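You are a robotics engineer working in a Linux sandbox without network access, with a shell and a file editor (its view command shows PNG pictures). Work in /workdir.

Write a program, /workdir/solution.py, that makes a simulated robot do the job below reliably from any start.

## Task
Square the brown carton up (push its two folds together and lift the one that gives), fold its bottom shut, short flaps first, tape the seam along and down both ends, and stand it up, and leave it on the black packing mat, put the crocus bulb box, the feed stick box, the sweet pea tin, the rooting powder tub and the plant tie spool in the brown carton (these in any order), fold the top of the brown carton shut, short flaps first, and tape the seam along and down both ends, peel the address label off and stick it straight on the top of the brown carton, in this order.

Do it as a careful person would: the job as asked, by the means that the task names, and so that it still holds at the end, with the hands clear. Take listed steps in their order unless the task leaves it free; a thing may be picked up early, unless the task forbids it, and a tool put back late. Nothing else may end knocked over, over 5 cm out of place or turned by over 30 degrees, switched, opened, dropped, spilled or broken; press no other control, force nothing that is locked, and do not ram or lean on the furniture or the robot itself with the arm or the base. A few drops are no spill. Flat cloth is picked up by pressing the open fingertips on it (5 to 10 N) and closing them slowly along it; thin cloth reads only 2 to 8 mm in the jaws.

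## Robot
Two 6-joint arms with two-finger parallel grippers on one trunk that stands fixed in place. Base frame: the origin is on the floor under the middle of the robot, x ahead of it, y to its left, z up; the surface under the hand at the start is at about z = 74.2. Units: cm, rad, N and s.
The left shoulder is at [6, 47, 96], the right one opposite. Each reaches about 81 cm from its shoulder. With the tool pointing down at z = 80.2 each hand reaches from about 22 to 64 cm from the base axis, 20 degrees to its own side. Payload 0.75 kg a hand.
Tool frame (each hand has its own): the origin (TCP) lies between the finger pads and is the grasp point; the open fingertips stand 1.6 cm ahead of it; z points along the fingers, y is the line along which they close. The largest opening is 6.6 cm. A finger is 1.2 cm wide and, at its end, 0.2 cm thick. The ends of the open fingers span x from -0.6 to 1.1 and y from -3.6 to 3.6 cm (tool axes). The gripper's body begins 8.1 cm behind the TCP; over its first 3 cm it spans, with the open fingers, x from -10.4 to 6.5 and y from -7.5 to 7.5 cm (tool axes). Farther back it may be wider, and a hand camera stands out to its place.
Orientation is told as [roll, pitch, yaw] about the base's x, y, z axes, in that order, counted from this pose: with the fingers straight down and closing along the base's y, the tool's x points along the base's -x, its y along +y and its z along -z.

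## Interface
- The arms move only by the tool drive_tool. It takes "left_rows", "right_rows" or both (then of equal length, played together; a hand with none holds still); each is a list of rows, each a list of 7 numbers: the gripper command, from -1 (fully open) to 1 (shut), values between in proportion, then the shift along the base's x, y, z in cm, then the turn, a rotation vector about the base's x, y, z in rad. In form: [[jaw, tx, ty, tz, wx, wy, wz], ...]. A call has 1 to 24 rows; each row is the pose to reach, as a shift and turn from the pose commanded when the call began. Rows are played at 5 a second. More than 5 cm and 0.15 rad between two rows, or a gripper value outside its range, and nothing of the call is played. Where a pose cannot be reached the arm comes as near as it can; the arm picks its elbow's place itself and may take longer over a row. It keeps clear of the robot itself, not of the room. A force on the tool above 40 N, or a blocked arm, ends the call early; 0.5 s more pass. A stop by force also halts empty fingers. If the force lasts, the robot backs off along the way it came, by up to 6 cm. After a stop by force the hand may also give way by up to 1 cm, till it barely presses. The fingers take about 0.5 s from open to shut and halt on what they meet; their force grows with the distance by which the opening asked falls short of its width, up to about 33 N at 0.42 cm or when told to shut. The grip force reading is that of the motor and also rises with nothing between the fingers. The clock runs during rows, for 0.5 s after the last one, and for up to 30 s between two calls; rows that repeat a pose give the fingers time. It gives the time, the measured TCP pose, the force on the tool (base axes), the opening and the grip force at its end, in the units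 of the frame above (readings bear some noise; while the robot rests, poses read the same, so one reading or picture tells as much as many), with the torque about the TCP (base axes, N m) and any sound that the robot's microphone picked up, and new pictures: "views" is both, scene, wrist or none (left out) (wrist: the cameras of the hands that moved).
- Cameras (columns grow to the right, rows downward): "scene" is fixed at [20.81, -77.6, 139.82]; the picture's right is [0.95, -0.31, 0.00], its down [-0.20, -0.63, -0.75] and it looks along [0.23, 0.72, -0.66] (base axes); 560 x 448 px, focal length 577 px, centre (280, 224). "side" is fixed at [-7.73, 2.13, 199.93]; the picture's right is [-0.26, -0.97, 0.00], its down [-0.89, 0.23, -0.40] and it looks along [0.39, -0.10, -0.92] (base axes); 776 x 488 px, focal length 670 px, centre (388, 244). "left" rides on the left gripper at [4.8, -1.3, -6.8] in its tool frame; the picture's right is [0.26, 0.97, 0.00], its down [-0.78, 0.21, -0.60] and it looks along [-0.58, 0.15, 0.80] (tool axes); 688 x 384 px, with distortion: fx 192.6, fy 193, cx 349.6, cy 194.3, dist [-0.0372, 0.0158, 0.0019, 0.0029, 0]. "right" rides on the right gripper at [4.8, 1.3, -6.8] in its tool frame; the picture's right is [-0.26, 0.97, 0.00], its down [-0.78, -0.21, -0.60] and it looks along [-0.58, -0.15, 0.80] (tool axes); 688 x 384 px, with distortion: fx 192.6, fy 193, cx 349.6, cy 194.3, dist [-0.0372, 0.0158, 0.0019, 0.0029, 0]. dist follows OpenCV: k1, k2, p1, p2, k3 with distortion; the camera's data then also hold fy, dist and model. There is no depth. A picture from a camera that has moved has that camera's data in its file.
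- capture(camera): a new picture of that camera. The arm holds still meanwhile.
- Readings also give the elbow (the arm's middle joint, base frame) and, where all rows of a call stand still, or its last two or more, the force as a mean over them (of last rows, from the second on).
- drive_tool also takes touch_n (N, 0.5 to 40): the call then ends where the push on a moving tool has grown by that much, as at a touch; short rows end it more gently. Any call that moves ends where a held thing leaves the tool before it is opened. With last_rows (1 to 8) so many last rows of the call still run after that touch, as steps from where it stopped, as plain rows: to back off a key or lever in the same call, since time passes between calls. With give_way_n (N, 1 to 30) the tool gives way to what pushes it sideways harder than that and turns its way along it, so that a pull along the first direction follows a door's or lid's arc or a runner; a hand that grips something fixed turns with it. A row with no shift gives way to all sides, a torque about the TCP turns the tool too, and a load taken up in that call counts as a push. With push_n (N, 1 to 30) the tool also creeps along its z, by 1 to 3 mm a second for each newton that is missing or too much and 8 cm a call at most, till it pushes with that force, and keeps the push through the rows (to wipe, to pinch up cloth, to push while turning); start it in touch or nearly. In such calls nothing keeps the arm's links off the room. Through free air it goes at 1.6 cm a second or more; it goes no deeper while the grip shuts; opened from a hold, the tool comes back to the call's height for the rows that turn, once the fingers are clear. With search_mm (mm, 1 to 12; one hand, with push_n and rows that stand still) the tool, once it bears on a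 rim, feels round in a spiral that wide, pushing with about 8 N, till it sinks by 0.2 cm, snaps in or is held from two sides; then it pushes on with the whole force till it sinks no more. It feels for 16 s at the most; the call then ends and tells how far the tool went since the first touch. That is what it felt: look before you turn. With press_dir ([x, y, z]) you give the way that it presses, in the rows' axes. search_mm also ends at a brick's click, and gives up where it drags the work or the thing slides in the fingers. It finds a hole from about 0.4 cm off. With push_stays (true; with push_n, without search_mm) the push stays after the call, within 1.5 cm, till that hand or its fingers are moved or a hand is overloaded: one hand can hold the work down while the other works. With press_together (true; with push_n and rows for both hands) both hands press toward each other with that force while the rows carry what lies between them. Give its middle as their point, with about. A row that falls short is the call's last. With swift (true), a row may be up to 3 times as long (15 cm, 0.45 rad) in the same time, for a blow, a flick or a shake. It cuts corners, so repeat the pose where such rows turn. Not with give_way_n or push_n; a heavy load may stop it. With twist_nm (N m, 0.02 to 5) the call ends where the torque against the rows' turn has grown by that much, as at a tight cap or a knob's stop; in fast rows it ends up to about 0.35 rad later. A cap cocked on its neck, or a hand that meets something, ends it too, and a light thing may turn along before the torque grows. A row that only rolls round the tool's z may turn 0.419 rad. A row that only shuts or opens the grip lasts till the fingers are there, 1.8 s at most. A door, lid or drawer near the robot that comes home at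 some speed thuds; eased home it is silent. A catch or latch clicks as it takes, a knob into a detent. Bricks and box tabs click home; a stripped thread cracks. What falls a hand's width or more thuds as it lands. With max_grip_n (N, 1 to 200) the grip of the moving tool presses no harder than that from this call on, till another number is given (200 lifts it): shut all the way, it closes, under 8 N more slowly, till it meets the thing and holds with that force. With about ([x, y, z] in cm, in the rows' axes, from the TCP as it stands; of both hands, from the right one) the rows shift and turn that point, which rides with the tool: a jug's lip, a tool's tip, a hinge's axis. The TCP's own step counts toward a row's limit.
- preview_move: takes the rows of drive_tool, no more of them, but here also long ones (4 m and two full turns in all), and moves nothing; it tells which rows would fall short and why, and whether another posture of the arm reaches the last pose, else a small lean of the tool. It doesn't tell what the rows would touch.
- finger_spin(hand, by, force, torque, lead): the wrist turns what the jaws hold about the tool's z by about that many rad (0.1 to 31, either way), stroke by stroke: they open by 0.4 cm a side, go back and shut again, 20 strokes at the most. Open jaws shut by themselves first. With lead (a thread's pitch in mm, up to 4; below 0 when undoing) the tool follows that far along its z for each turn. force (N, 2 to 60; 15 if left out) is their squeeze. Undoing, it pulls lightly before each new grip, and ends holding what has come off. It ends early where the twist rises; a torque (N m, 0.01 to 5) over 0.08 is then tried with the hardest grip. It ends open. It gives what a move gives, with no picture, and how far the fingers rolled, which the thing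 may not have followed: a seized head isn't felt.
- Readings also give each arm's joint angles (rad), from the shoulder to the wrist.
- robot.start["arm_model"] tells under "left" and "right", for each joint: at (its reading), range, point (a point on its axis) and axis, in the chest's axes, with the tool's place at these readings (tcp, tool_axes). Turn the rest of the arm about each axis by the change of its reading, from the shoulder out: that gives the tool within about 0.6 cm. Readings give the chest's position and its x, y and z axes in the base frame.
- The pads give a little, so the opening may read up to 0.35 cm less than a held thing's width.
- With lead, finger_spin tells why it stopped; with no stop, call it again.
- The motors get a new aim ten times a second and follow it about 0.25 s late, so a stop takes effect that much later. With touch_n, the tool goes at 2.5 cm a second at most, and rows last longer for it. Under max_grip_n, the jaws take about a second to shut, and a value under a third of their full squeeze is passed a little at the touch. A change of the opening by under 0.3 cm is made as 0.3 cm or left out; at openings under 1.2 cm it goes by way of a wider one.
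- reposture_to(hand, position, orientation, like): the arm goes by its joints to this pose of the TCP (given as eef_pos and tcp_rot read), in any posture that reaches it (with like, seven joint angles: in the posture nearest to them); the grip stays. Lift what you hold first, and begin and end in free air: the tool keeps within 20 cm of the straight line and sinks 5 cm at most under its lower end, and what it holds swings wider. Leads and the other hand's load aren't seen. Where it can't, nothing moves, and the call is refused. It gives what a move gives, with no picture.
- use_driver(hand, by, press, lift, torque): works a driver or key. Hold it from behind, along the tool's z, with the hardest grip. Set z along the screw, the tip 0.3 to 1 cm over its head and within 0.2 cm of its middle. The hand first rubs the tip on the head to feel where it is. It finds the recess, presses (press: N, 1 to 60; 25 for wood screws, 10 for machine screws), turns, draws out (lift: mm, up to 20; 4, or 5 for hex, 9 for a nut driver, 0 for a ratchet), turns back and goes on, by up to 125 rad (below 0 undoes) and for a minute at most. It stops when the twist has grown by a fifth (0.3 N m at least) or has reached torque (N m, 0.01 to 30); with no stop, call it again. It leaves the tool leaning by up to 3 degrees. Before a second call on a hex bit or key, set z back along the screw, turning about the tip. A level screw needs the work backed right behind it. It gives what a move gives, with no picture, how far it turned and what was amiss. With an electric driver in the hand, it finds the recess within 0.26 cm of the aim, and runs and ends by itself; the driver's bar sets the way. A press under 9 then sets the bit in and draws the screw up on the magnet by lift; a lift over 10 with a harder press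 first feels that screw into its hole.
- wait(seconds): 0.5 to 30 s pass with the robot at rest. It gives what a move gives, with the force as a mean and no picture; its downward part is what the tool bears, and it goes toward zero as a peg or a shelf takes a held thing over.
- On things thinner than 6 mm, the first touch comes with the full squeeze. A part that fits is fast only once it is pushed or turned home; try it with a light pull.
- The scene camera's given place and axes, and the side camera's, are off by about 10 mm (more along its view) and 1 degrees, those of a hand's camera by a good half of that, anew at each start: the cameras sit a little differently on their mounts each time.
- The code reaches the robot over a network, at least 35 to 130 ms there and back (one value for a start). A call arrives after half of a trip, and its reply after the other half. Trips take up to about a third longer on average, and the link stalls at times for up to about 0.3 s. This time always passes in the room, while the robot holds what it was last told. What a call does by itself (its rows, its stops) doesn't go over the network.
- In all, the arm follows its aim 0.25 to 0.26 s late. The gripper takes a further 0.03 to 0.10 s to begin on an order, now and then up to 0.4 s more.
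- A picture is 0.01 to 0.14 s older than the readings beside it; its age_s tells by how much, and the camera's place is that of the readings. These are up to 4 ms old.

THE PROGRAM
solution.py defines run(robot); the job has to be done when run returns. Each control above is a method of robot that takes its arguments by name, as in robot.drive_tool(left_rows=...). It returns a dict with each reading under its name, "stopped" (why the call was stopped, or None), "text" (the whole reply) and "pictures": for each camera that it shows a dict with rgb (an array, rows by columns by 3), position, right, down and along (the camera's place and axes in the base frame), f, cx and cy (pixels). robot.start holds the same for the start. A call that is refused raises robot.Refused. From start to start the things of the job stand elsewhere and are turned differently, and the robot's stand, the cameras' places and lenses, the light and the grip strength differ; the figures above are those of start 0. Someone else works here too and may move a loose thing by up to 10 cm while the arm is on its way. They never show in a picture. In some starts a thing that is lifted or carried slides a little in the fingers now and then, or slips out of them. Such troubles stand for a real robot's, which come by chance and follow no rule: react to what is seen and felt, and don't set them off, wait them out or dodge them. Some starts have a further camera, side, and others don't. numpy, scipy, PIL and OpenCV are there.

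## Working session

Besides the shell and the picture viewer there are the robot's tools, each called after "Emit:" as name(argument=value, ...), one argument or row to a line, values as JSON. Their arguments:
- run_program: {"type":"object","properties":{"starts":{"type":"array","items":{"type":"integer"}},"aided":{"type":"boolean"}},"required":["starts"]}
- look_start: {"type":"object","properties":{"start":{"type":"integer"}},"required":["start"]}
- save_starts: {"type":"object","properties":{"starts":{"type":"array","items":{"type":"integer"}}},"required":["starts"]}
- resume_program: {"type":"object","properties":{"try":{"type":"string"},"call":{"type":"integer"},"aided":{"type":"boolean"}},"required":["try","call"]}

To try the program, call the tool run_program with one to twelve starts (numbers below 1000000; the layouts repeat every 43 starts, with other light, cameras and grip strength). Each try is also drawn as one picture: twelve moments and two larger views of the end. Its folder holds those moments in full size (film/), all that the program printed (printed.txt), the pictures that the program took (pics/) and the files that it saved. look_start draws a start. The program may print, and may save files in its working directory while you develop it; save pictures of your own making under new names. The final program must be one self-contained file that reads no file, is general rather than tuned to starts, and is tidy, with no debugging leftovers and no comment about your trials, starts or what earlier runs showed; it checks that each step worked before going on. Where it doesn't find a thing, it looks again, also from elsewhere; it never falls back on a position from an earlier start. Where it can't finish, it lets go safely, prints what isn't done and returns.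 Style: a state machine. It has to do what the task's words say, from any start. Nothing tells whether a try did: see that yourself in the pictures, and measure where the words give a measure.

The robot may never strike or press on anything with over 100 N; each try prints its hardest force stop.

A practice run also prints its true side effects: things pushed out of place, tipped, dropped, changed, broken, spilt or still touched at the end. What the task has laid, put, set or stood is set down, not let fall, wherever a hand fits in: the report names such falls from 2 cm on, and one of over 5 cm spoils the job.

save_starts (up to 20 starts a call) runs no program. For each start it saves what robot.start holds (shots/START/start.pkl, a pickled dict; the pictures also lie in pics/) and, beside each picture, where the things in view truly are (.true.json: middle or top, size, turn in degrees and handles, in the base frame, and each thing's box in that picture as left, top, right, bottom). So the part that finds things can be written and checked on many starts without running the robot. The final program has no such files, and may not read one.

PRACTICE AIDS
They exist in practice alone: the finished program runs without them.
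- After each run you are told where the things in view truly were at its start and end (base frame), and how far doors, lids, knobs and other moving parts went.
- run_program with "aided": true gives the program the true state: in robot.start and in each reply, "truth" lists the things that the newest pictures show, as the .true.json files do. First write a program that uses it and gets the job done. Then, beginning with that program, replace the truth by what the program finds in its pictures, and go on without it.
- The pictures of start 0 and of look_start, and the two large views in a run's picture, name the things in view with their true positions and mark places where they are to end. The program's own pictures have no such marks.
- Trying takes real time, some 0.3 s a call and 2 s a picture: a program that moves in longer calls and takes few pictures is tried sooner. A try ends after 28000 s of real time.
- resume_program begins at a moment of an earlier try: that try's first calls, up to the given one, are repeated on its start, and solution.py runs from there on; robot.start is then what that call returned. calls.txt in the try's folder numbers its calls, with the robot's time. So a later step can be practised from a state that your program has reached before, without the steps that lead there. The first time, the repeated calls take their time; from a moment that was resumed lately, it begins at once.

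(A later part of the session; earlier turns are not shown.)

```bash
cd /workdir; sed -n 431,860p src/70_job.py
```

```text
        robot.settle(right)
        robot.set_opening(right, 0, rows=2)
        dbg('wall')
        check(0.1 < right.width < 0.8, 'the end wall is not in the hand')
        robot.move(right, *[on_wall(share, -0.2) for share in np.linspace(0, 1, 13)], step=2, touching=True)
        robot.set_opening(right, 4.3)
        robot.shift(right, 11 * Z)
        carton.pose = vec(*end[:2], CLOSING_YAW, *carton.pose[[3, 5, 4, 7, 6]])
        self.note(carton)
        self.locate(carton)
        return 'pack'

    # ------------------------------------------------------------------------ the goods

    def grips(self, arm, thing, place, need, pitches=PITCHES, rolls=(0,), skip=()):
        """The ways (turn, pitch, roll) for a hand to come down astride a thing there with room to spare, handiest first."""
        ahead = heading(place[:2] - arm.true.shoulder[:2])
        turns = sorted(range(0, 360, 180 if thing.period else 30), key=lambda turn: abs(wrap(place[2] + turn - ahead)))
        for roll, pitch, turn in product(rolls if thing.period else (0,), pitches, turns):
            tip, tool = astride(thing, place, turn, pitch, roll)[:2]
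            if all(self.robot.clearance(arm, Goal(tip + up * Z, tool), (thing.name, *skip)) > need for up in (0.6, HOVER)):
                yield turn, pitch, roll

    def plan(self, arm, thing, places):
        """A grip on the thing, and the first of the places where it can be set down with that grip; or None."""
        for need in (0.9, 0.4, 0):
            tried = set()
            for grip in self.grips(arm, thing, thing.place, need, rolls=ROLLS):
                for place in () if grip[1] in tried else places:
                    for release in self.grips(arm, thing, place, need, grip[1:2]):
                        return grip, place, release
                tried.add(grip[1])

    def hover_over(self, arm, thing, grip):
        """Bring the hand over a thing, with its camera looking at a slant, and see that the thing is still there."""
        robot, before = self.robot, thing.pose
        tip, tool = astride(thing, thing.place, *grip)[:2]
        goals = [Goal(tip + HOVER * Z + share * max(0, 3 + 0.15 * grip[1]) * np.cross(tool[:, 1], -Z), tool) for share in (1, 0.5, 0)]
        robot.travel({arm: next((goal for goal in goals if robot.clearance(arm, goal) > 0.8), goals[-1])})
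        views = self.eyes.look(arm.side)
        if not (thing.track(views) or thing.track(views + self.eyes.look(*(name for name in self.eyes.mounts if name != arm.side)))):
            self.look_for(thing)
            raise Failed('the %s is not where it was' % thing.name)
        self.note(thing)
        check(norm((thing.pose - before) * [1, 1, 0.1]) < 2.5, 'the %s has moved' % thing.name)

    def pick_up(self, arm, thing, grip):
        """Look at the thing from just above, take it and lift it."""
        robot = self.robot
        self.hover_over(arm, thing, grip)
        tip, tool = astride(thing, thing.place, *grip)[:2]
        robot.move(arm, (tip + 4 * Z, tool), (tip + 3 * Z,))
        robot.settle(arm)
        robot.move(arm, (tip,), step=1)
        robot.settle(arm, within=0.35, times=1)
        good_dbg('astride %s' % (grip,), arm, thing)
        check(arm.at[2] - tip[2] < 1, 'a finger has landed on the %s' % thing.name)
        robot.set_opening(arm, 0, rows=2)
        self.in_hand = arm, thing, (tip, tool)
        self.check_grip()
        del robot.room[thing.name]
        ends = np.outer([-1, 0, 1], np.cross(tool[:, 1], Z)) * (thing.size[0] - thing.size[1]) / 2
        arm.carried = np.c_[(thing.centre + ends - tip) @ tool + TIP, np.full(3, thing.size[1] / 2 + 0.2)]
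        robot.move(arm, (tip + HOVER * Z,), step=2)
        good_dbg('lifted', arm, thing)

    def check_grip(self):
        arm, thing, _ = self.in_hand
        check(-0.8 < arm.width - thing.size[1] < 0.6, 'the %s is not in the hand' % thing.name)

    def set_down(self, tip, tool, up=HOVER, width=None):
        """Carry the thing in the hand to above its place, lower it, let go and draw back."""
        robot, (arm, thing, _) = self.robot, self.in_hand
        robot.travel({arm: Goal(tip + up * Z, tool, 0)}, speed=0.8)
        if width is None:
            self.check_grip()
        robot.move(arm, (tip + 2.5 * Z,), step=2.5)
        robot.settle(arm)
        robot.move(arm, (tip + 0.1 * Z,), step=0.8, touching=True)
        good_dbg('set', arm, thing)
        if width is None:
            self.check_grip()
            check(arm.at[2] - tip[2] < 2, 'the %s does not go down to its place' % thing.name)
        robot.set_opening(arm, min(FULL_WIDTH, arm.width + 1.2), rows=2)
        self.in_hand = None
        arm.empty_hand()
        robot.move(arm, (tip + 3 * Z - 1.5 * tool[:, 1] * tool[2, 1],), step=1.5, touching=True)
        robot.move(arm, (tip + up * Z,), opening=FULL_WIDTH)
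        good_dbg('left', arm, thing)

    def bring(self, arm, thing, places):
        """Move a thing to the first of the places that will do. False if the arm has no way to."""
        plan = self.plan(arm, thing, places)
        if plan:
            grip, place, release = plan
            self.park(self.robot.other(arm))
            self.pick_up(arm, thing, grip)
            self.set_down(*astride(thing, place, *release)[:2])
            thing.pose, thing.base = place[:3], place[3]
            self.note(thing)
        return bool(plan)

    def look_for(self, thing):
        """Look all over the bench for one of the goods."""
        robot, views = self.robot, []
        for pose in (SURVEY[k] for k in (7, 4, 0, 5, 3, 1)):
            goals = {arm: survey_goal(arm, *pose) for arm in robot.arms}
            robot.travel({arm: goal for arm, goal in goals.items() if robot.clearance(arm, goal) > 2})
            views += self.eyes.look(*(SIGN if views else self.eyes.mounts))
            for thing.base in sorted({thing.base, TABLE_Z}, reverse=True) if len(views) > 5 else ():
                if self.see(thing, views):
                    return
        raise Failed('the %s is not to be seen' % thing.name)

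    def keep_out(self):
        """Where no goods may stand: round the carton's spot, and where goods pass from hand to hand."""
        return [Solid(at_height(self.spot, TABLE_Z), (33, 33, 20), round=True),
                Solid(self.stage, (13, 13, 20), round=True)]

    def is_in_the_way(self, thing):
        robot, zones = self.robot, self.keep_out()[:1 if thing is self.goods[0] else 2]
        if any(thing.solid().distance(at_height(zone.centre, thing.centre[2])) < zone.half[0] for zone in zones):
            return True
        others = [name for name in robot.room if name != thing.name]
        if self.carton.flat and max(robot.clearance(self.left, self.at_fold(self.left, self.carton.pose, 0, 0.9, lean), others)
                                    for lean in (2, 14)) < -0.2:
            return True
        robot.room['open carton'] = Carton(UPRIGHT_RIM, (*self.spot[:2], CLOSING_YAW, 0, 0, 0, SPLAYED, SPLAYED)).solid()
        hemmed_in = not any(self.grips(self.left, thing, thing.place, 0.3, rolls=ROLLS[:3], skip=[other.name for other in self.goods]))
        del robot.room['open carton']
        return hemmed_in

    def free_places(self, thing, shunned):
        """Places to the left of the mat that are clear of everything and far from the shunned things, the nearest first."""
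        x, y = self.mat.pose[:2]
        solids = Solids(self.keep_out() + [other.solid() for other in self.goods if other is not thing]
                        + [Solid(other.centre, (2 * NEAR - 10, 2 * NEAR - 10, 20), round=True) for other in shunned])
        places = [vec(px, py, heading(vec(px, py) - self.left.true.shoulder[:2]), TABLE_Z)
                  for px in np.arange(x - 9, x + 19, 3) for py in np.arange(max(y + 31, 12), 50, 3)]
        places = [place for place in places if solids.distance(at_height(place, TABLE_Z + 1)) > thing.size[0] / 2 + 3.5]
        return sorted(places, key=lambda place: norm(place[:2] - thing.pose[:2]))

    def move_aside(self, thing, shunned=()):
        """Bring a thing to a free place; the right hand passes it on by way of the flat carton."""
        x, y = self.carton.pose[:2]
        return (self.bring(self.left, thing, self.free_places(thing, shunned))
                or self.carton.flat and thing.base == TABLE_Z
                and self.bring(self.right, thing, [vec(x - 3, min(y + 12, 0), yaw, MAT_Z + 1.1) for yaw in (90, 60)]))

    def clear_round(self, thing):
        """Move aside one of the goods that hem a thing in."""
        gaps = {other: norm(other.centre - thing.centre) for other in self.goods if other is not thing}
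        check(any(self.move_aside(other, [thing]) for other in sorted(gaps, key=gaps.get) if gaps[other] < NEAR),
              'no hand gets at the %s' % thing.name)

    def make_room(self):
        """Move aside the goods that will be in the way, or that no hand will get at once the carton stands."""
        in_the_way = sorted(filter(self.is_in_the_way, self.goods), key=lambda thing: (-thing.base, -thing.pose[1]))
        if not in_the_way:
            return 'square_up' if self.carton.flat else 'pack'
        if not any(map(self.move_aside, in_the_way)):
            self.clear_round(in_the_way[0])
        return 'make_room'

    def pack(self):
        """Put the next of the goods into the carton: the left hand brings it near, the right one puts it in."""
        robot, right, carton, thing = self.robot, self.right, self.carton, self.goods[0]
        pitches = (-15, -10, -20, -5, -25)
        grip = next(self.grips(right, thing, thing.place, 0.3, pitches), None)
        if grip is None:
            places = [vec(*(self.stage[:2] + way), yaw, TABLE_Z) for way in product((0, 2), (0, 2, -2, 4)) for yaw in (65, 50, 80)]
            places = [place for place in places if any(self.grips(right, thing, place, 0.9, pitches))]
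            if not self.bring(self.left, thing, places):
                self.clear_round(thing)
            return 'pack'
        self.locate(carton)
        self.park(self.left)
        self.pick_up(right, thing, grip)
        across, up, roll = SLOTS[thing.name]
        slot = vec(*carton.at(0, across)[:2], carton.pose[2], FLOOR_Z + up)
        self.set_down(*astride(thing, slot, 0, grip[1], roll)[:2], up=20 - up)
        self.goods.pop(0)
        return 'pack' if self.goods else 'fold_short_flaps'

    # ------------------------------------------------------------------------ taping

    def rolling_up(self):
        """Stops for the roller's lower end while the gun, which is too heavy to lift flat, rolls upright on it."""
        lying, upright = frame(-Z, self.gun.axes[:, 0]), gun_tool(CLOSING_YAW, 10)
        shares = np.linspace(self.handle_roll() / 87, 1, 16)
        tools = [between((ZERO, lying), (ZERO, upright), share)[1] for share in shares]
        aside = np.clip(35 + self.gun.pose[1] - self.carton.pose[1], 0, 6) * np.clip(4 * (shares - shares[0]), 0, 1)
        return [(at_height(self.gun.pose, TABLE_Z + 0.1 + 1.2 * norm(tool[:2, 2])) - way * Y, tool)
                for tool, way in zip(tools, aside)]

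    def handle_roll(self):
        """By how much the hand must roll at the gun's handle for the forearm to stay within its range."""
        def spare(roll):
            return min(0.05, margin(self.right.true.inverse(*self.at_handle(roll=roll), bend=-1)))
        return max((10.5, 12, 14, 16, 18), key=spare)

    def at_handle(self, up=0.0, ahead=0.0, roll=None):
        axes, roll = self.gun.axes, (roll or self.handle_roll()) + 0.3 * up
        return at_height(self.gun.pose, 76 + up) + axes @ vec(ahead - 18.6, 3.36, 0), axes @ about(X, roll) @ frame(-Z, X)

    def bend_right_wrist(self, bend):
        """Swing the wrist over to its other bend, at a place with free air all round."""
        tools = {1: DOWN, -1: about(X, 20) @ frame(-Z, X)}
        for place in (vec(36, -48, 95), vec(34, -54, 98), vec(38, -52, 101)):
            if self.right.bend != bend:
                self.robot.travel({self.right: Goal(place, tools[-bend], self.right.opening, ZERO)})
                with suppress(Failed):
                    self.robot.reposture(self.right, place, tools[bend], bend)
        check(self.right.bend == bend, 'the right wrist does not swing over')

    def hover_over_gun(self):
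        for up in (17, 21, 15, 19):
            before = self.gun.pose
            self.robot.travel({self.right: Goal(*self.at_handle(up, 4), FULL_WIDTH, ZERO)})
            views = self.eyes.look('right')
            seen = self.gun.track(views) or self.see(self.gun, views + self.eyes.look('scene'))
            self.note(self.gun)
            if seen and norm((self.gun.pose - before) * [1, 1, 0.2]) < 3:
                return
        raise Failed('the tape gun is not to be seen')

    def take_gun(self):
        robot, right = self.robot, self.right
        self.bend_right_wrist(-1)
        self.hover_over_gun()
        robot.move(right, self.at_handle(6), opening=4.3)
        robot.move(right, self.at_handle(), step=1.2)
        robot.settle(right)
        robot.set_opening(right, 0, rows=2)
        dbg('gun')
        self.in_hand = right, self.gun, None
        check(1.6 < right.width < 3.3, 'the tape gun is not in the hand')
        del robot.room[self.gun.name]
        right.point, right.load = ROLLER + 2.9 * Z, (0.002, GUN_MIDDLE)
        robot.move(right, *self.rolling_up(), touching=True)
        right.load, right.carried = (0.005, GUN_MIDDLE), GUN_BALLS
        robot.shift(right, 4.7 * Z)
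        dbg('up')
        check(abs(right.width - 2.1) < 0.3, 'the tape gun sits askew in the hand')

    def put_gun_back(self):
        robot, right = self.robot, self.right
        stops = self.rolling_up()[::-1]
        robot.travel({right: Goal(stops[0][0] + 6.7 * Z, stops[0][1], 0, ROLLER + 2.9 * Z)})
        robot.move(right, (stops[0][0] + 1.2 * Z,), step=1.5)
        right.load = (0.002, GUN_MIDDLE)
        robot.move(right, *stops, touching=True)
        right.empty_hand()
        right.point = ZERO
        robot.move(right, self.at_handle(), step=1, touching=True)
        robot.set_opening(right, 4.3, rows=2)
        self.in_hand = None
        self.note(self.gun)
        robot.move(right, self.at_handle(7))
        self.bend_right_wrist(1)

    def tape_seam(self):
        """Roll the tape up one end wall, along the seam and down the other wall, where the blade cuts it."""
        robot, left, right, carton = self.robot, self.left, self.right, self.carton

        def roller(s, up, tilt, along=0.0, down=0.0):
            return carton.at(s, 0, up), gun_tool(carton.pose[2], tilt), along * carton.e - down * Z

        def roll(*steps, touching=True):
            robot.move(right, *[roller(*step) for step in steps], step=1, touching=touching)
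            gun_dbg(carton)

        robot.sounds = ''
        robot.travel({right: Goal(*roller(15, -5.3, -10)[:2], 0, ROLLER)})
        robot.settle(right)
        gun_dbg(carton)
        roll((12.7, -5.3, -10), (12.6, -5.3, -10, -4))
        for up in (3, 4, 5):
            roll((12.6, 1.2, -10, -4), (12.3, up, -10, -2, -1))
            roll((10.2, up - 0.1, -10, -1, -1))
            if right.width < 2.3:
                break
        roll((9.4, 1.9, -10, 0, 3), (8.5, 1.8, -10, 0, 8), (2.5, 1.8, -5, 0, 8))
        check(right.width < 2.3 and norm(right.at - right.wanted) < 2, 'the roller does not get round the corner')
        robot.move(left, (None, None, ZERO), (left.wanted + 3 * Z - carton.e,))
        side, hold = azimuth(carton.pose[2] + 125), carton.at(1, 4, 0.55)
        robot.travel({left: Goal(hold + 10 * (side + Z), leaning(side, 58, -Z), 0)})
        roll((-3.5, 1.8, 10, 0, 8), (-9.5, 1.8, 45, 0, 8))
        robot.move(left, (hold + 1.5 * Z,))
        robot.move(left, (hold, None, -16 * Z), touching=True)
        roll((-11.6, 1.7, 54, 0, 5), (-13.1, 1, 57, 0, 2), (-13.5, -0.3, 59), (-13.1, -1, 59))
        roll((-12.5, -1.3, 59, 4), (-12.5, -4.6, 59, 4))
        for up, tilt in ((-5, 54), (-5.4, 49), (-5.8, 44), (-6.2, 39)):
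            roll((-12.5, up, tilt, 4))
        roll((-15.5, -6.4, 35), (-18, -6.4, 29), (-18, 5, 23), touching=False)
        check('snap' in robot.sounds, 'the tape is not cut')

    # ------------------------------------------------------------------------ the label

    def slide_over(self):
        """Take the carton between both hands and slide it to the left of the mat, out of the way to the label."""
        robot, carton = self.robot, self.carton
        self.locate(carton)
        start, end = carton.pose[:3], vec(*self.mat.pose[:2], 0) + vec(-1, 11, 15)

        def on_wall(arm, share, force=0.0, out=0.0, up=0.0):
            x, y, yaw = start + (end - start) * [share ** 2, share ** 2, share * (2 - share)]
            along, side = azimuth(yaw), azimuth(yaw - 90 * SIGN[arm.side])
            return (vec(x, y, carton.rim - 2.5 + up) + (8.4 + out) * side - 4 * along,
                    leaning(unit(side - along), 34 - 16 * share, side) if arm is self.left else leaning(side, 26, side), -force * side)

        robot.travel({arm: Goal(*on_wall(arm, 0, 0, 3, 4)[:2], 0 if arm is self.left else FULL_WIDTH) for arm in robot.arms})
        steps = ([(0, 0, 2.5, 1), (0, 0, 0.7), (0, 2)] + [(share, 10) for share in np.linspace(0, 1, 14)]
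                 + [(1, 2), (1, 0, 1), (1, 0, 3, 1), (1, 0, 5, 6)])
        robot.move_both(lambda arm: [on_wall(arm, *step) for step in steps], touching=True, step=9)
        carton.pose[:3] = end
        self.note(carton)
        self.locate(carton)
        check(norm((carton.pose[:3] - end) * [0.8, 1, 0.2]) < 3.5, 'the carton did not slide along')
        return 'put_label_on'

    def put_label_on(self):
        """Peel the label off by its free end, lay it along the seam, pin it with the left hand and let go."""
        robot, left, right, carton, label = self.robot, self.left, self.right, self.carton, self.label
        self.locate(label, [right])
        self.bend_right_wrist(-1)
        ahead = label.axes[:, 0]
        pinch = at_height(label.centre - 3.6 * ahead, label.base + label.size[2] - 0.15)
        tool = max((label_tool(label.pose[2], dip) for dip in (22, 28, 34)),
                   key=lambda tool: min(0.8, robot.clearance(right, Goal(pinch - 2 * ahead, tool, 3), ['feeder', 'label'])))
        robot.travel({right: Goal(pinch - 5 * ahead + Z, tool, 3), left: self.on_label(3, 8, 8, 0)})
        robot.move(right, (pinch - 2.5 * ahead,), step=1.5)
        robot.settle(right)
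        robot.move(right, (pinch,), step=0.7, touching=True)
        robot.set_opening(right, 0, rows=2)
        good_dbg('pinched', right, label, 'right')
        robot.move(right, *[(pinch - back * ahead + up * Z,) for back, up in ((6, 6), (10, 9), (10, 14))], step=0.8)
        good_dbg('peeled', right, label, 'right', 'scene')
        right.carried = LABEL_BALLS
        robot.travel({right: Goal(carton.at(-1.5, 0, 12), label_tool(carton.pose[2]), 0)}, speed=0.5)
        robot.move(right, (carton.at(-1.5, 0, 8.4),), step=1.5)
        robot.settle(right)
        good_dbg('over', right, label, 'right', 'left')
        check(not label.track(self.eyes.look('scene')), 'the label is still on its feeder')
        robot.rows_per_call = 8
        robot.move(right, *[(carton.at(s, 0, up),) for s, up in ((-1.5, 5.4), (-2.6, 3.4), (-3.4, 1.6))], step=0.7)
        good_dbg('laid', right, label, 'left')
        robot.move(left, self.on_label(3, 0, 2.5)[:2])
        robot.move(left, (carton.at(3, 0, 0.5),), (None, None, -8 * Z), step=1, touching=True)
        robot.set_opening(right, 1.3, rows=2)
        right.empty_hand()
        robot.move(right, (carton.at(-8.4, 0, 1.6),), step=0.6, touching=True)
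        robot.move(right, (carton.at(-12, 0, 8),), (carton.at(-14, -5, 14),))
        good_dbg('out', right, label, 'left')
        label.pose, label.base = carton.pose[:3].copy(), carton.rim + 0.4 - label.size[2]
        return 'press_label'

    def on_label(self, s, n, up, opening=3.2):
        carton = self.carton
        return Goal(carton.at(s, n, up), leaning(carton.n, 42, -carton.n), opening)

    def press_label(self):
        """Dab the label down all over with the left fingertips."""
        robot, left, carton, label = self.robot, self.left, self.carton, self.label
        robot.move(left, (None, None, ZERO), (left.wanted + 2 * Z,))
        robot.move(left, self.on_label(3, 0, 3)[:2], opening=3.2)
        before = label.centre
        for along, across in product((3.2, -3.2), (0, 2.7, -2.7)):
            place = at_height(before, carton.rim + 0.5) + label.axes @ vec(along, across, 0)
            robot.move(left, (place + 2 * Z,), (place,), (None, None, -8 * Z), step=1.5, touching=True)
            robot.move(left, (None, None, ZERO), (place + 2.5 * Z,), step=1.5)
            good_dbg('dab', left, label)
        self.locate(label, [left])
        check(norm(label.centre - before) < 1.3, 'the label is not pressed down all over')
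        check(abs(wrap(label.pose[2] - carton.pose[2], 180)) < 8, 'the label is not straight')
        return 'done'

    # ------------------------------------------------------------------------ troubles

    def draw_back(self, arm):
        """Bring a hand out of touch, the way it came and up."""
        if not self.in_hand or self.in_hand[0] is not arm:
            self.robot.set_opening(arm, max(arm.width, 4))
        for way in (2 * Z - arm.tool[:, 2], Z, -arm.tool[:, 2]):
            try:
                return self.robot.shift(arm, unit(way) * np.clip(97 - arm.wanted[2], 0.1, 12), step=1.5)
            except Failed:
                continue

    def free_hands(self):
        """Draw the hands back, and put what one of them holds back where it was."""
        for arm in self.robot.arms:
            self.draw_back(arm)
        if self.in_hand:
            arm, thing, taken = self.in_hand
            if thing is self.gun and arm.width > 1:
                self.put_gun_back()
            elif arm.width > 1:
                self.set_down(*taken, width=arm.width)
            self.in_hand = None
            arm.empty_hand()
            self.note(thing)
        if self.label.base == TABLE_Z:
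            self.bend_right_wrist(1)

    def step(self, state):
        """Run a state and give the next one. After a trouble, free the hands and try again."""
        for self.attempt in range(TRIES):
            try:
                return getattr(self, state)()
            except Failed as trouble:
                print('%s: %s' % (state, trouble))
            for _ in range(2):
                with suppress(Failed):
                    self.free_hands()
                    break
        raise Failed('it did not work in %d tries' % TRIES)


def run(robot):
    job, state = Job(robot), 'survey'
    try:
        while state != 'done':
            state = job.step(state)
    except (Failed, robot.Refused) as trouble:
        print('Not done: %s and all after it (%s).' % (state.replace('_', ' '), trouble))
```

```bash
cd /workdir; cat src/20_arms.py; cat src/30_routes.py
```

```text
# ---------------------------------------------------------------------------- arm control

STIFFNESS = vec(86, 265, 227, 70, 75, 15)                   # of the joints, N m / rad
FRICTION = {'left': vec(.0051, .0098, .0083, .0025, .0022, .006),       # by which they trail, rad
            'right': vec(.0062, .0062, .0098, .0025, .0022, .003)}
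SAG = {'left': vec(.007, .002, .009, .001), 'right': vec(.0005, -.0005, .006, .0027)}
SOFTNESS = vec(1, 1, 1, 3.3, 3, 3)
ROW_SHIFT, ROW_TURN = 4.9, 0.147

Goal = namedtuple('Goal', 'place tool opening point', defaults=(FULL_WIDTH, TIP))


class Arm:
    """One arm: where it truly is, where it should be, and the command that brings it there.

    The arm is built a little differently from what the robot is told, sags, and trails by friction.
    All poses here are true ones; only `aim`, the pose last commanded, is in the robot's own terms.
    """

    def __init__(self, side, reply):
        self.side = side
        self.told, self.true = Linkage(side), Linkage(side)
        self.bias = np.zeros(6)         # what is left of the trailing, learned in free air
        self.drift = np.zeros(6)        # the way each joint last went, -1 to 1
        self.point = TIP                # of the tool: places and forces are told for it
        self.empty_hand()
        self.read(reply)
        self.opening = self.width
        self.restart()

    def empty_hand(self):
        self.load, self.carried = (0.0, ZERO), np.zeros((0, 4))

    def read(self, reply):
        def reading(name):
            return np.array(reply[self.side + '_' + name], float)
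        tool = Rotation.from_euler('xyz', reading('tcp_rot')).as_matrix() @ DOWN
        coarse = np.delete(reading('joint angles'), 2)
        fine = self.told.inverse(reading('eef_pos'), tool, coarse)
        self.q = fine if fine is not None and norm(fine - coarse) < 0.05 else coarse
        self.p, self.tool = self.true.forward(self.q)
        self.width, self.grip = float(reading('gripper_width')), float(reading('gripper_force'))
        self.push = norm(reading('contact_force'))

    def restart(self, aim=None):
        """Go on from where the arm stands, under a command that may be only roughly known."""
        self.aim, self.unsure = aim or self.told.forward(self.q), aim is None
        self.goal, self.goal_q, self.force = (self.p, self.tool), self.q.copy(), ZERO
        self.drift = np.zeros(6)

    def correct(self, change):
        """Take in a change of the joints' offsets and of the shoulder's place and axes."""
        true = self.true
        true.offset, true.shoulder = true.offset + change[:6], true.shoulder + change[6:9]
        true.axes = rotation(change[9:]) @ true.axes
        (self.p, self.tool), self.goal = true.forward(self.q), true.forward(self.goal_q)

    def learn(self):
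        """Put down to the model whatever the arm, resting in free air, is off its goal."""
        error = self.q - self.goal_q
        if self.unsure:
            self.aim = self.told.forward(self.told.inverse(*self.aim, self.q) + error)
        else:
            self.bias = self.bias + error
        self.goal_q, self.unsure = self.q.copy(), False

    @property
    def bend(self):
        return np.sign(self.goal_q[4])

    @property
    def at(self):
        return self.p + self.tool @ self.point

    @property
    def wanted(self):
        return self.goal[0] + self.goal[1] @ self.point

    def posture(self, p, tool, bend=None):
        q = self.true.posture(p, tool, bend or self.bend, spare=0.012)
        if q is None:
            raise Unreachable('the %s arm cannot reach %s' % (self.side, p.round()))
        return q

    def sag(self, q):
        p, tool, axes, places = self.true.chain(q)
        masses = np.array([places[2], places[3], places[3] + 10 * tool[:, 2],
                           places[3] + 10 * tool[:, 0], p + tool @ self.load[1]])
        levers = (np.cross(masses[:, None] - places, -Z) * axes).sum(2) / 30
        levers[0, 2:] = levers[1, 3:] = 0
        return SOFTNESS * (np.r_[SAG[self.side], self.load[0]] @ levers)

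    def line(self, *stops, step=3.0, opening=None):
        """Rows (opening, TCP, axes, force) that lead the tool's point straight through the stops.

        A stop is (place, axes, force); what is None or left out stays as it was.
        """
        opening = self.opening if opening is None else opening
        old, point, rows = (self.wanted, self.goal[1], self.force), self.point, []
        for stop in stops:
            new = [was if now is None else now for was, now in zip(old, (*stop, None, None))]
            turn = norm(rotvec_of(new[1] @ old[1].T))
            count = int(max((norm(new[0] - old[0]) + turn * norm(point)) / step, turn / 0.1,
                            norm(new[2] - old[2]) / 4) - 1e-6) + 1
            for share in np.arange(1, count + 1) / count:
                place, tool = between(old, new, share)
                rows.append((opening, place - tool @ point, tool, old[2] + (new[2] - old[2]) * share))
            old = new
        return rows

    def commands(self, rows):
        """For each row the pose to command, and the arm's state after it."""
        q, drift, bias, result = self.goal_q, self.drift, self.bias, []
        for opening, p, tool, force in rows:
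            last, q = q, self.true.inverse(p, tool, q)
            if margin(q) < 0:
                raise Unreachable('the %s arm cannot reach %s' % (self.side, p.round()))
            drift = np.clip(drift + (q - last) / 0.0015, -1, 1)
            bias = bias * np.exp(-norm(q - last) / 1.2)
            press = self.true.jacobian(q, self.point)[:3].T @ force / 100 / STIFFNESS
            aim = self.told.forward(q - bias - self.sag(q) + FRICTION[self.side] * drift + press)
            result.append(dict(aim=aim, opening=opening, goal=(p, tool), goal_q=q, drift=drift, bias=bias,
                               force=force))
        return result


class Robot:
    """The two arms, moved in true coordinates."""

    def __init__(self, link):
        self.link = link
        self.left, self.right = self.arms = [Arm(side, link.start) for side in SIGN]
        self.room = {}                  # obstacles by name
        self.rows_per_call = 24
        self.sounds = ''

    def other(self, arm):
        return self.left if arm is self.right else self.right

    def call(self, control, **arguments):
        try:
            reply = getattr(self.link, control)(**arguments)
        except self.link.Refused as refusal:
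            reply = self.link.wait(seconds=0.5)
            for arm in self.arms:
                arm.read(reply)
                arm.restart()
            raise Failed('a call was refused (%s)' % refusal)
        if 'left_eef_pos' in reply:
            for arm in self.arms:
                arm.read(reply)
        self.sounds += str(reply.get('heard') or '')
        return reply

    def play(self, paths, free=()):
        """Play rows on one or both arms. `free` names those that end in free air."""
        length = max(map(len, paths.values()))
        plans = [arm.commands(rows + rows[-1:] * (length - len(rows))) for arm, rows in paths.items()]
        steps, last = [], [arm.aim for arm in paths]
        for states in zip(*plans):
            count = 1 + int(max(max(norm(state['aim'][0] - was[0]) / ROW_SHIFT,
                                    norm(rotvec_of(state['aim'][1] @ was[1].T)) / ROW_TURN)
                                for state, was in zip(states, last)))
            steps += [[dict(state, aim=between(was, state['aim'], k / count)) for state, was in zip(states, last)]
                      for k in range(1, count + 1)]
            last = [state['aim'] for state in states]
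        for first in range(0, len(steps), self.rows_per_call):
            batch = dict(zip(paths, zip(*steps[first:first + self.rows_per_call])))
            reply = self.call('drive_tool', **{arm.side + '_rows': [
                [self.jaw(state['opening']), *(state['aim'][0] - arm.aim[0]).tolist(),
                 *rotvec_of(state['aim'][1] @ arm.aim[1].T).tolist()] for state in states]
                for arm, states in batch.items()})
            for arm, states in batch.items():
                vars(arm).update(states[-1])
            if reply['stopped'] or any('out of reach' in key for key in reply):
                for arm in paths:
                    arm.restart()
                raise Failed('an arm was stopped (%s)' % (reply['stopped'] or 'out of reach'))
        for arm in free:
            arm.learn()

    @staticmethod
    def jaw(opening):
        return float(np.clip(1 - 2 * opening / FULL_WIDTH, -1, 1))

    def move(self, arm, *stops, touching=False, **options):
        """Lead one hand through the stops; see Arm.line."""
        self.play({arm: arm.line(*stops, **options)}, free=() if touching else [arm])

    def move_both(self, stops, touching=False, **options):
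        """Lead both hands through their stops, which the function `stops` gives for an arm."""
        self.play({arm: arm.line(*stops(arm), **options) for arm in self.arms}, free=() if touching else self.arms)

    def shift(self, arm, way, **options):
        self.move(arm, (arm.wanted + way, None, ZERO), **options)

    def settle(self, *arms, within=0.12, times=2):
        """Correct what the arms, in free air, are still off their goals."""
        for _ in range(times):
            off = [arm for arm in arms if norm(arm.at - arm.wanted) > within]
            if off:
                self.play({arm: [(arm.opening, *arm.goal, arm.force)] for arm in off}, free=off)

    def feel(self, arms, way, reach):
        """Lead the hands on in small steps till each, having begun to move, is held back."""
        going = set()
        for _ in range(int(reach / 0.2)):
            before = {arm: arm.at for arm in arms}
            self.play({arm: arm.line((arm.wanted + 0.2 * way,)) for arm in arms})
            progress = {arm: (arm.at - before[arm]) @ way for arm in arms}
            arms = [arm for arm in arms
                    if progress[arm] > 0.07 or (arm.wanted - arm.at) @ way < (0.2 if arm in going else 0.6)]
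            going.update(arm for arm in arms if progress[arm] > 0.12)
            if not arms:
                return
        raise Failed('a hand feels nothing where it should')

    def set_opening(self, arm, opening, rows=1):
        arm.opening = opening
        if self.call('drive_tool', **{arm.side + '_rows': [[self.jaw(opening), 0, 0, 0, 0, 0, 0]] * rows})['stopped']:
            arm.restart()

    def wait(self, seconds):
        self.call('wait', seconds=seconds)

    def reposture(self, arm, p, tool, bend):
        """Swing the arm by its joints to a pose, with the wrist bent the given way."""
        q = arm.posture(p, tool, bend)
        aim = arm.told.forward(q - arm.sag(q))
        self.call('reposture_to', hand=arm.side, position=aim[0].tolist(), like=np.insert(q, 2, 0).tolist(),
                  orientation=Rotation.from_matrix(aim[1] @ DOWN).as_euler('xyz').tolist())
        arm.restart(aim)
        arm.bias = arm.q - q

    def planner(self, arm, opening, other_q=None, skip=()):
        other = self.other(arm)
        other_q = other.goal_q if other_q is None else other_q
        return Planner(arm.true, np.vstack([hand_balls(opening), arm.carried]),
                       [solid for name, solid in self.room.items() if name not in skip],
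                       arm_balls(other.true, other_q, np.vstack([hand_balls(other.width), other.carried])))

    def clearance(self, arm, goal, skip=()):
        """How far the arm would be from all obstacles at a goal; far below zero if that is out of reach."""
        q = arm.true.posture(goal.place - goal.tool @ goal.point, goal.tool, arm.bend)
        return -99.0 if q is None else self.planner(arm, goal.opening, skip=skip).clearance([q])[0, :-1].min()

    def travel(self, goals, skip=(), speed=1.0, gap=2.0):
        """Bring hands to {arm: Goal} round all obstacles, together where that is safe."""
        paths, balls, ends = {}, [], {}
        for arm, (place, tool, opening, point) in goals.items():
            ends[arm], arm.point = arm.posture(place - tool @ point, tool), point
            planner = self.planner(arm, max(arm.width, opening), ends.get(self.other(arm)), skip)
            way = timed(arm.true, planner.route(arm.goal_q, ends[arm], gap), speed)
            paths[arm] = [(opening, *arm.true.forward(q), ZERO) for q in way]
            balls.append([arm_balls(arm.true, q, planner.hand) for q in way])
        together = False
        if len(balls) == 2:
            gaps = [ball_gap(*(b[min(k, len(b) - 1)] for b in balls)) for k in range(max(map(len, balls)))]
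            together = min(gaps) > min(4, gaps[0] - 0.2, gaps[-1] - 0.2)
        for part in [paths] if together else [{arm: rows} for arm, rows in paths.items()]:
            self.play(part, free=part)


# ---------------------------------------------------------------------------- routes

BODY_BALLS = np.array([[x, y, -9.8, 1.8] for x in (-2, 2) for y in (-5.9, -3, 0, 3, 5.9)]
                      + [[-5.3, 0, -11.5, 2.6], [-8, 1, -11, 2.6], [-8, -1, -11, 2.6], [4.6, 0, -8.6, 2.1],
                         [0, 0, -13, 3.2], [0, 0, -16.5, 3.2], [0, 0, -20, 3.6]])
CUBE = np.array([[x, y, z] for x in (-.5, .5) for y in (-.5, .5) for z in (-.5, .5)])
FINGER_BALLS = np.array([[0, .2, 1, .7], [-.1, .55, -.8, 1.1], [-.3, 1, -3.2, 1.7], [-.5, 1.4, -6.2, 2.2]])


class Solid:
    """A box or cylinder to keep clear of."""

    def __init__(self, centre, size, axes=np.eye(3), round=False):
        self.centre, self.half, self.axes, self.round = vec(*centre), vec(*size) / 2, axes, round

    def corners(self, spare=0.0):
        return self.centre + (2 * CUBE * (self.half + spare)) @ self.axes.T

    def distance(self, points):
        p = np.abs((points - self.centre) @ self.axes)
        d = p - self.half
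        if self.round:
            d = np.stack([np.hypot(p[..., 0], p[..., 1]) - self.half[0], d[..., 2]], -1)
        return np.linalg.norm(np.maximum(d, 0), axis=-1) + np.minimum(d.max(-1), 0)


class Solids(list):
    def distance(self, points):
        return np.min([solid.distance(points) for solid in self], 0)


def hand_balls(opening):
    """Balls (x, y, z, radius) that cover the hand, in tool axes."""
    finger = FINGER_BALLS + [0, opening / 2, 0, 0]
    return np.vstack([finger, finger * [1, -1, 1, 1], BODY_BALLS])


def arm_balls(linkage, q, hand):
    """Balls that cover the hand and the arm at joint angles q."""
    p, tool, _, (shoulder, _, elbow, wrist, _, _) = linkage.chain(q)
    shares = np.linspace(0, 1, 7)[1:, None]
    links = np.vstack([wrist + (elbow - wrist) * shares, elbow + (shoulder - elbow) * shares[:4]])
    return np.vstack([np.c_[p + hand[:, :3] @ tool.T, hand[:, 3]], np.c_[links, np.full(len(links), 3.6)]])


def ball_gap(a, b):
    """The least distance between the balls a, or each set of them, and the balls b."""
    return (np.linalg.norm(a[..., None, :3] - b[:, :3], axis=-1) - a[..., 3:] - b[:, 3]).min((-2, -1))


class Planner:
    """Finds a way for one arm between solids and past the other arm."""

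    def __init__(self, linkage, hand, solids, other_arm):
        self.linkage, self.hand, self.solids, self.other_arm = linkage, hand, solids, other_arm
        self.need = 0.0

    def clearance(self, way):
        """For each posture, its distance from each solid and, last, from the other arm."""
        balls = np.array([arm_balls(self.linkage, q, self.hand) for q in way])
        gaps = [(solid.distance(balls[..., :3]) - balls[..., 3]).min(1) for solid in self.solids]
        return np.array(gaps + [ball_gap(balls, self.other_arm) - 1.0]).T

    def is_clear(self, way):
        return way is not None and (self.clearance(way) > self.need).all()

    def straight(self, start, end):
        a, b, way = self.linkage.forward(start), self.linkage.forward(end), [start]
        count = int(max(norm(b[0] - a[0]) / 2, norm(rotvec_of(b[1] @ a[1].T)) / 0.08)) + 1
        for share in np.arange(1, count + 1) / count:
            q = self.linkage.inverse(*between(a, b, share), way[-1])
            if margin(q) < 0.04 or q[4] * np.sign(start[4]) < 0.2 or np.abs(q - way[-1]).max() > 0.25:
                return None
            way.append(q)
        return np.array(way) if np.abs(way[-1] - end).max() < 0.01 else None

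    def leg(self, start, end):
        """A clear way that is straight for the hand or else for the joints, or None."""
        way = self.straight(start, end)
        if self.is_clear(way):
            return way
        way = np.linspace(start, end, int(np.abs((end - start) * [1, 1, 1, .5, .6, .4]).max() / 0.05) + 2)
        return way if self.is_clear(way) else None

    def route(self, start, end, gap):
        """Postures from start to end; where no single leg does, two trees are grown toward each other."""
        self.need = np.minimum(gap, self.clearance([start, end]).min(0) - 0.15)
        way = self.leg(start, end)
        if way is not None:
            return way
        rng, trees, found = np.random.default_rng(0), [[start[None]], [end[None]]], []
        for attempt in range(800):
            tree, other = trees[attempt % 2], trees[1 - attempt % 2]
            stem = tree[rng.integers(len(tree))]
            share = rng.uniform(0, 0.6) * (rng.random() < 0.7)
            p, tool = self.linkage.forward(stem[-1] + share * (other[0][0] - stem[-1]))
            q = self.linkage.posture(p + (rng.normal(size=3) + 0.8 * Z) * rng.uniform(2, 9),
                                     rotation(rng.normal(size=3) * 0.15) @ tool, np.sign(start[4]))
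            twig = self.leg(stem[-1], q) if q is not None and self.is_clear([q]) else None
            if twig is None:
                continue
            tree.append(np.vstack([stem, twig[1:]]))
            for far in (other[0], min(other, key=lambda branch: norm(branch[-1] - q))):
                bridge = self.leg(q, far[-1])
                if bridge is not None:
                    way = np.vstack([tree[-1], bridge[1:], far[-2::-1]])
                    found.append(way[::-1] if attempt % 2 else way)
                    break
            if len(found) >= 4:
                break
        if not found:
            raise Unreachable('an arm finds no way')
        way = min(found, key=len)
        for _ in range(12):
            i, j = sorted(rng.integers(len(way), size=2))
            cut = self.leg(way[i], way[j]) if j > i + 3 else None
            if cut is not None and len(cut) <= j - i:
                way = np.vstack([way[:i], cut, way[j + 1:]])
        return way


def timed(linkage, way, speed):
    """Space the postures of a way one row apart, with a gentle start and end."""
    poses = [linkage.forward(q) for q in way]
    times = np.r_[0, np.cumsum([max(norm(b[0] - a[0]) / 4.0, norm(rotvec_of(b[1] @ a[1].T)) / 0.125,
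                                    np.abs(change).max() / 0.16) / speed
                                for a, b, change in zip(poses, poses[1:], np.diff(way, axis=0))])]
    pace = np.r_[0.5, np.ones(int(times[-1])), 0.6, 0.25]
    return [vec(*(np.interp(t, times, way[:, joint]) for joint in range(6)))
            for t in np.cumsum(pace) / pace.sum() * times[-1]]
```

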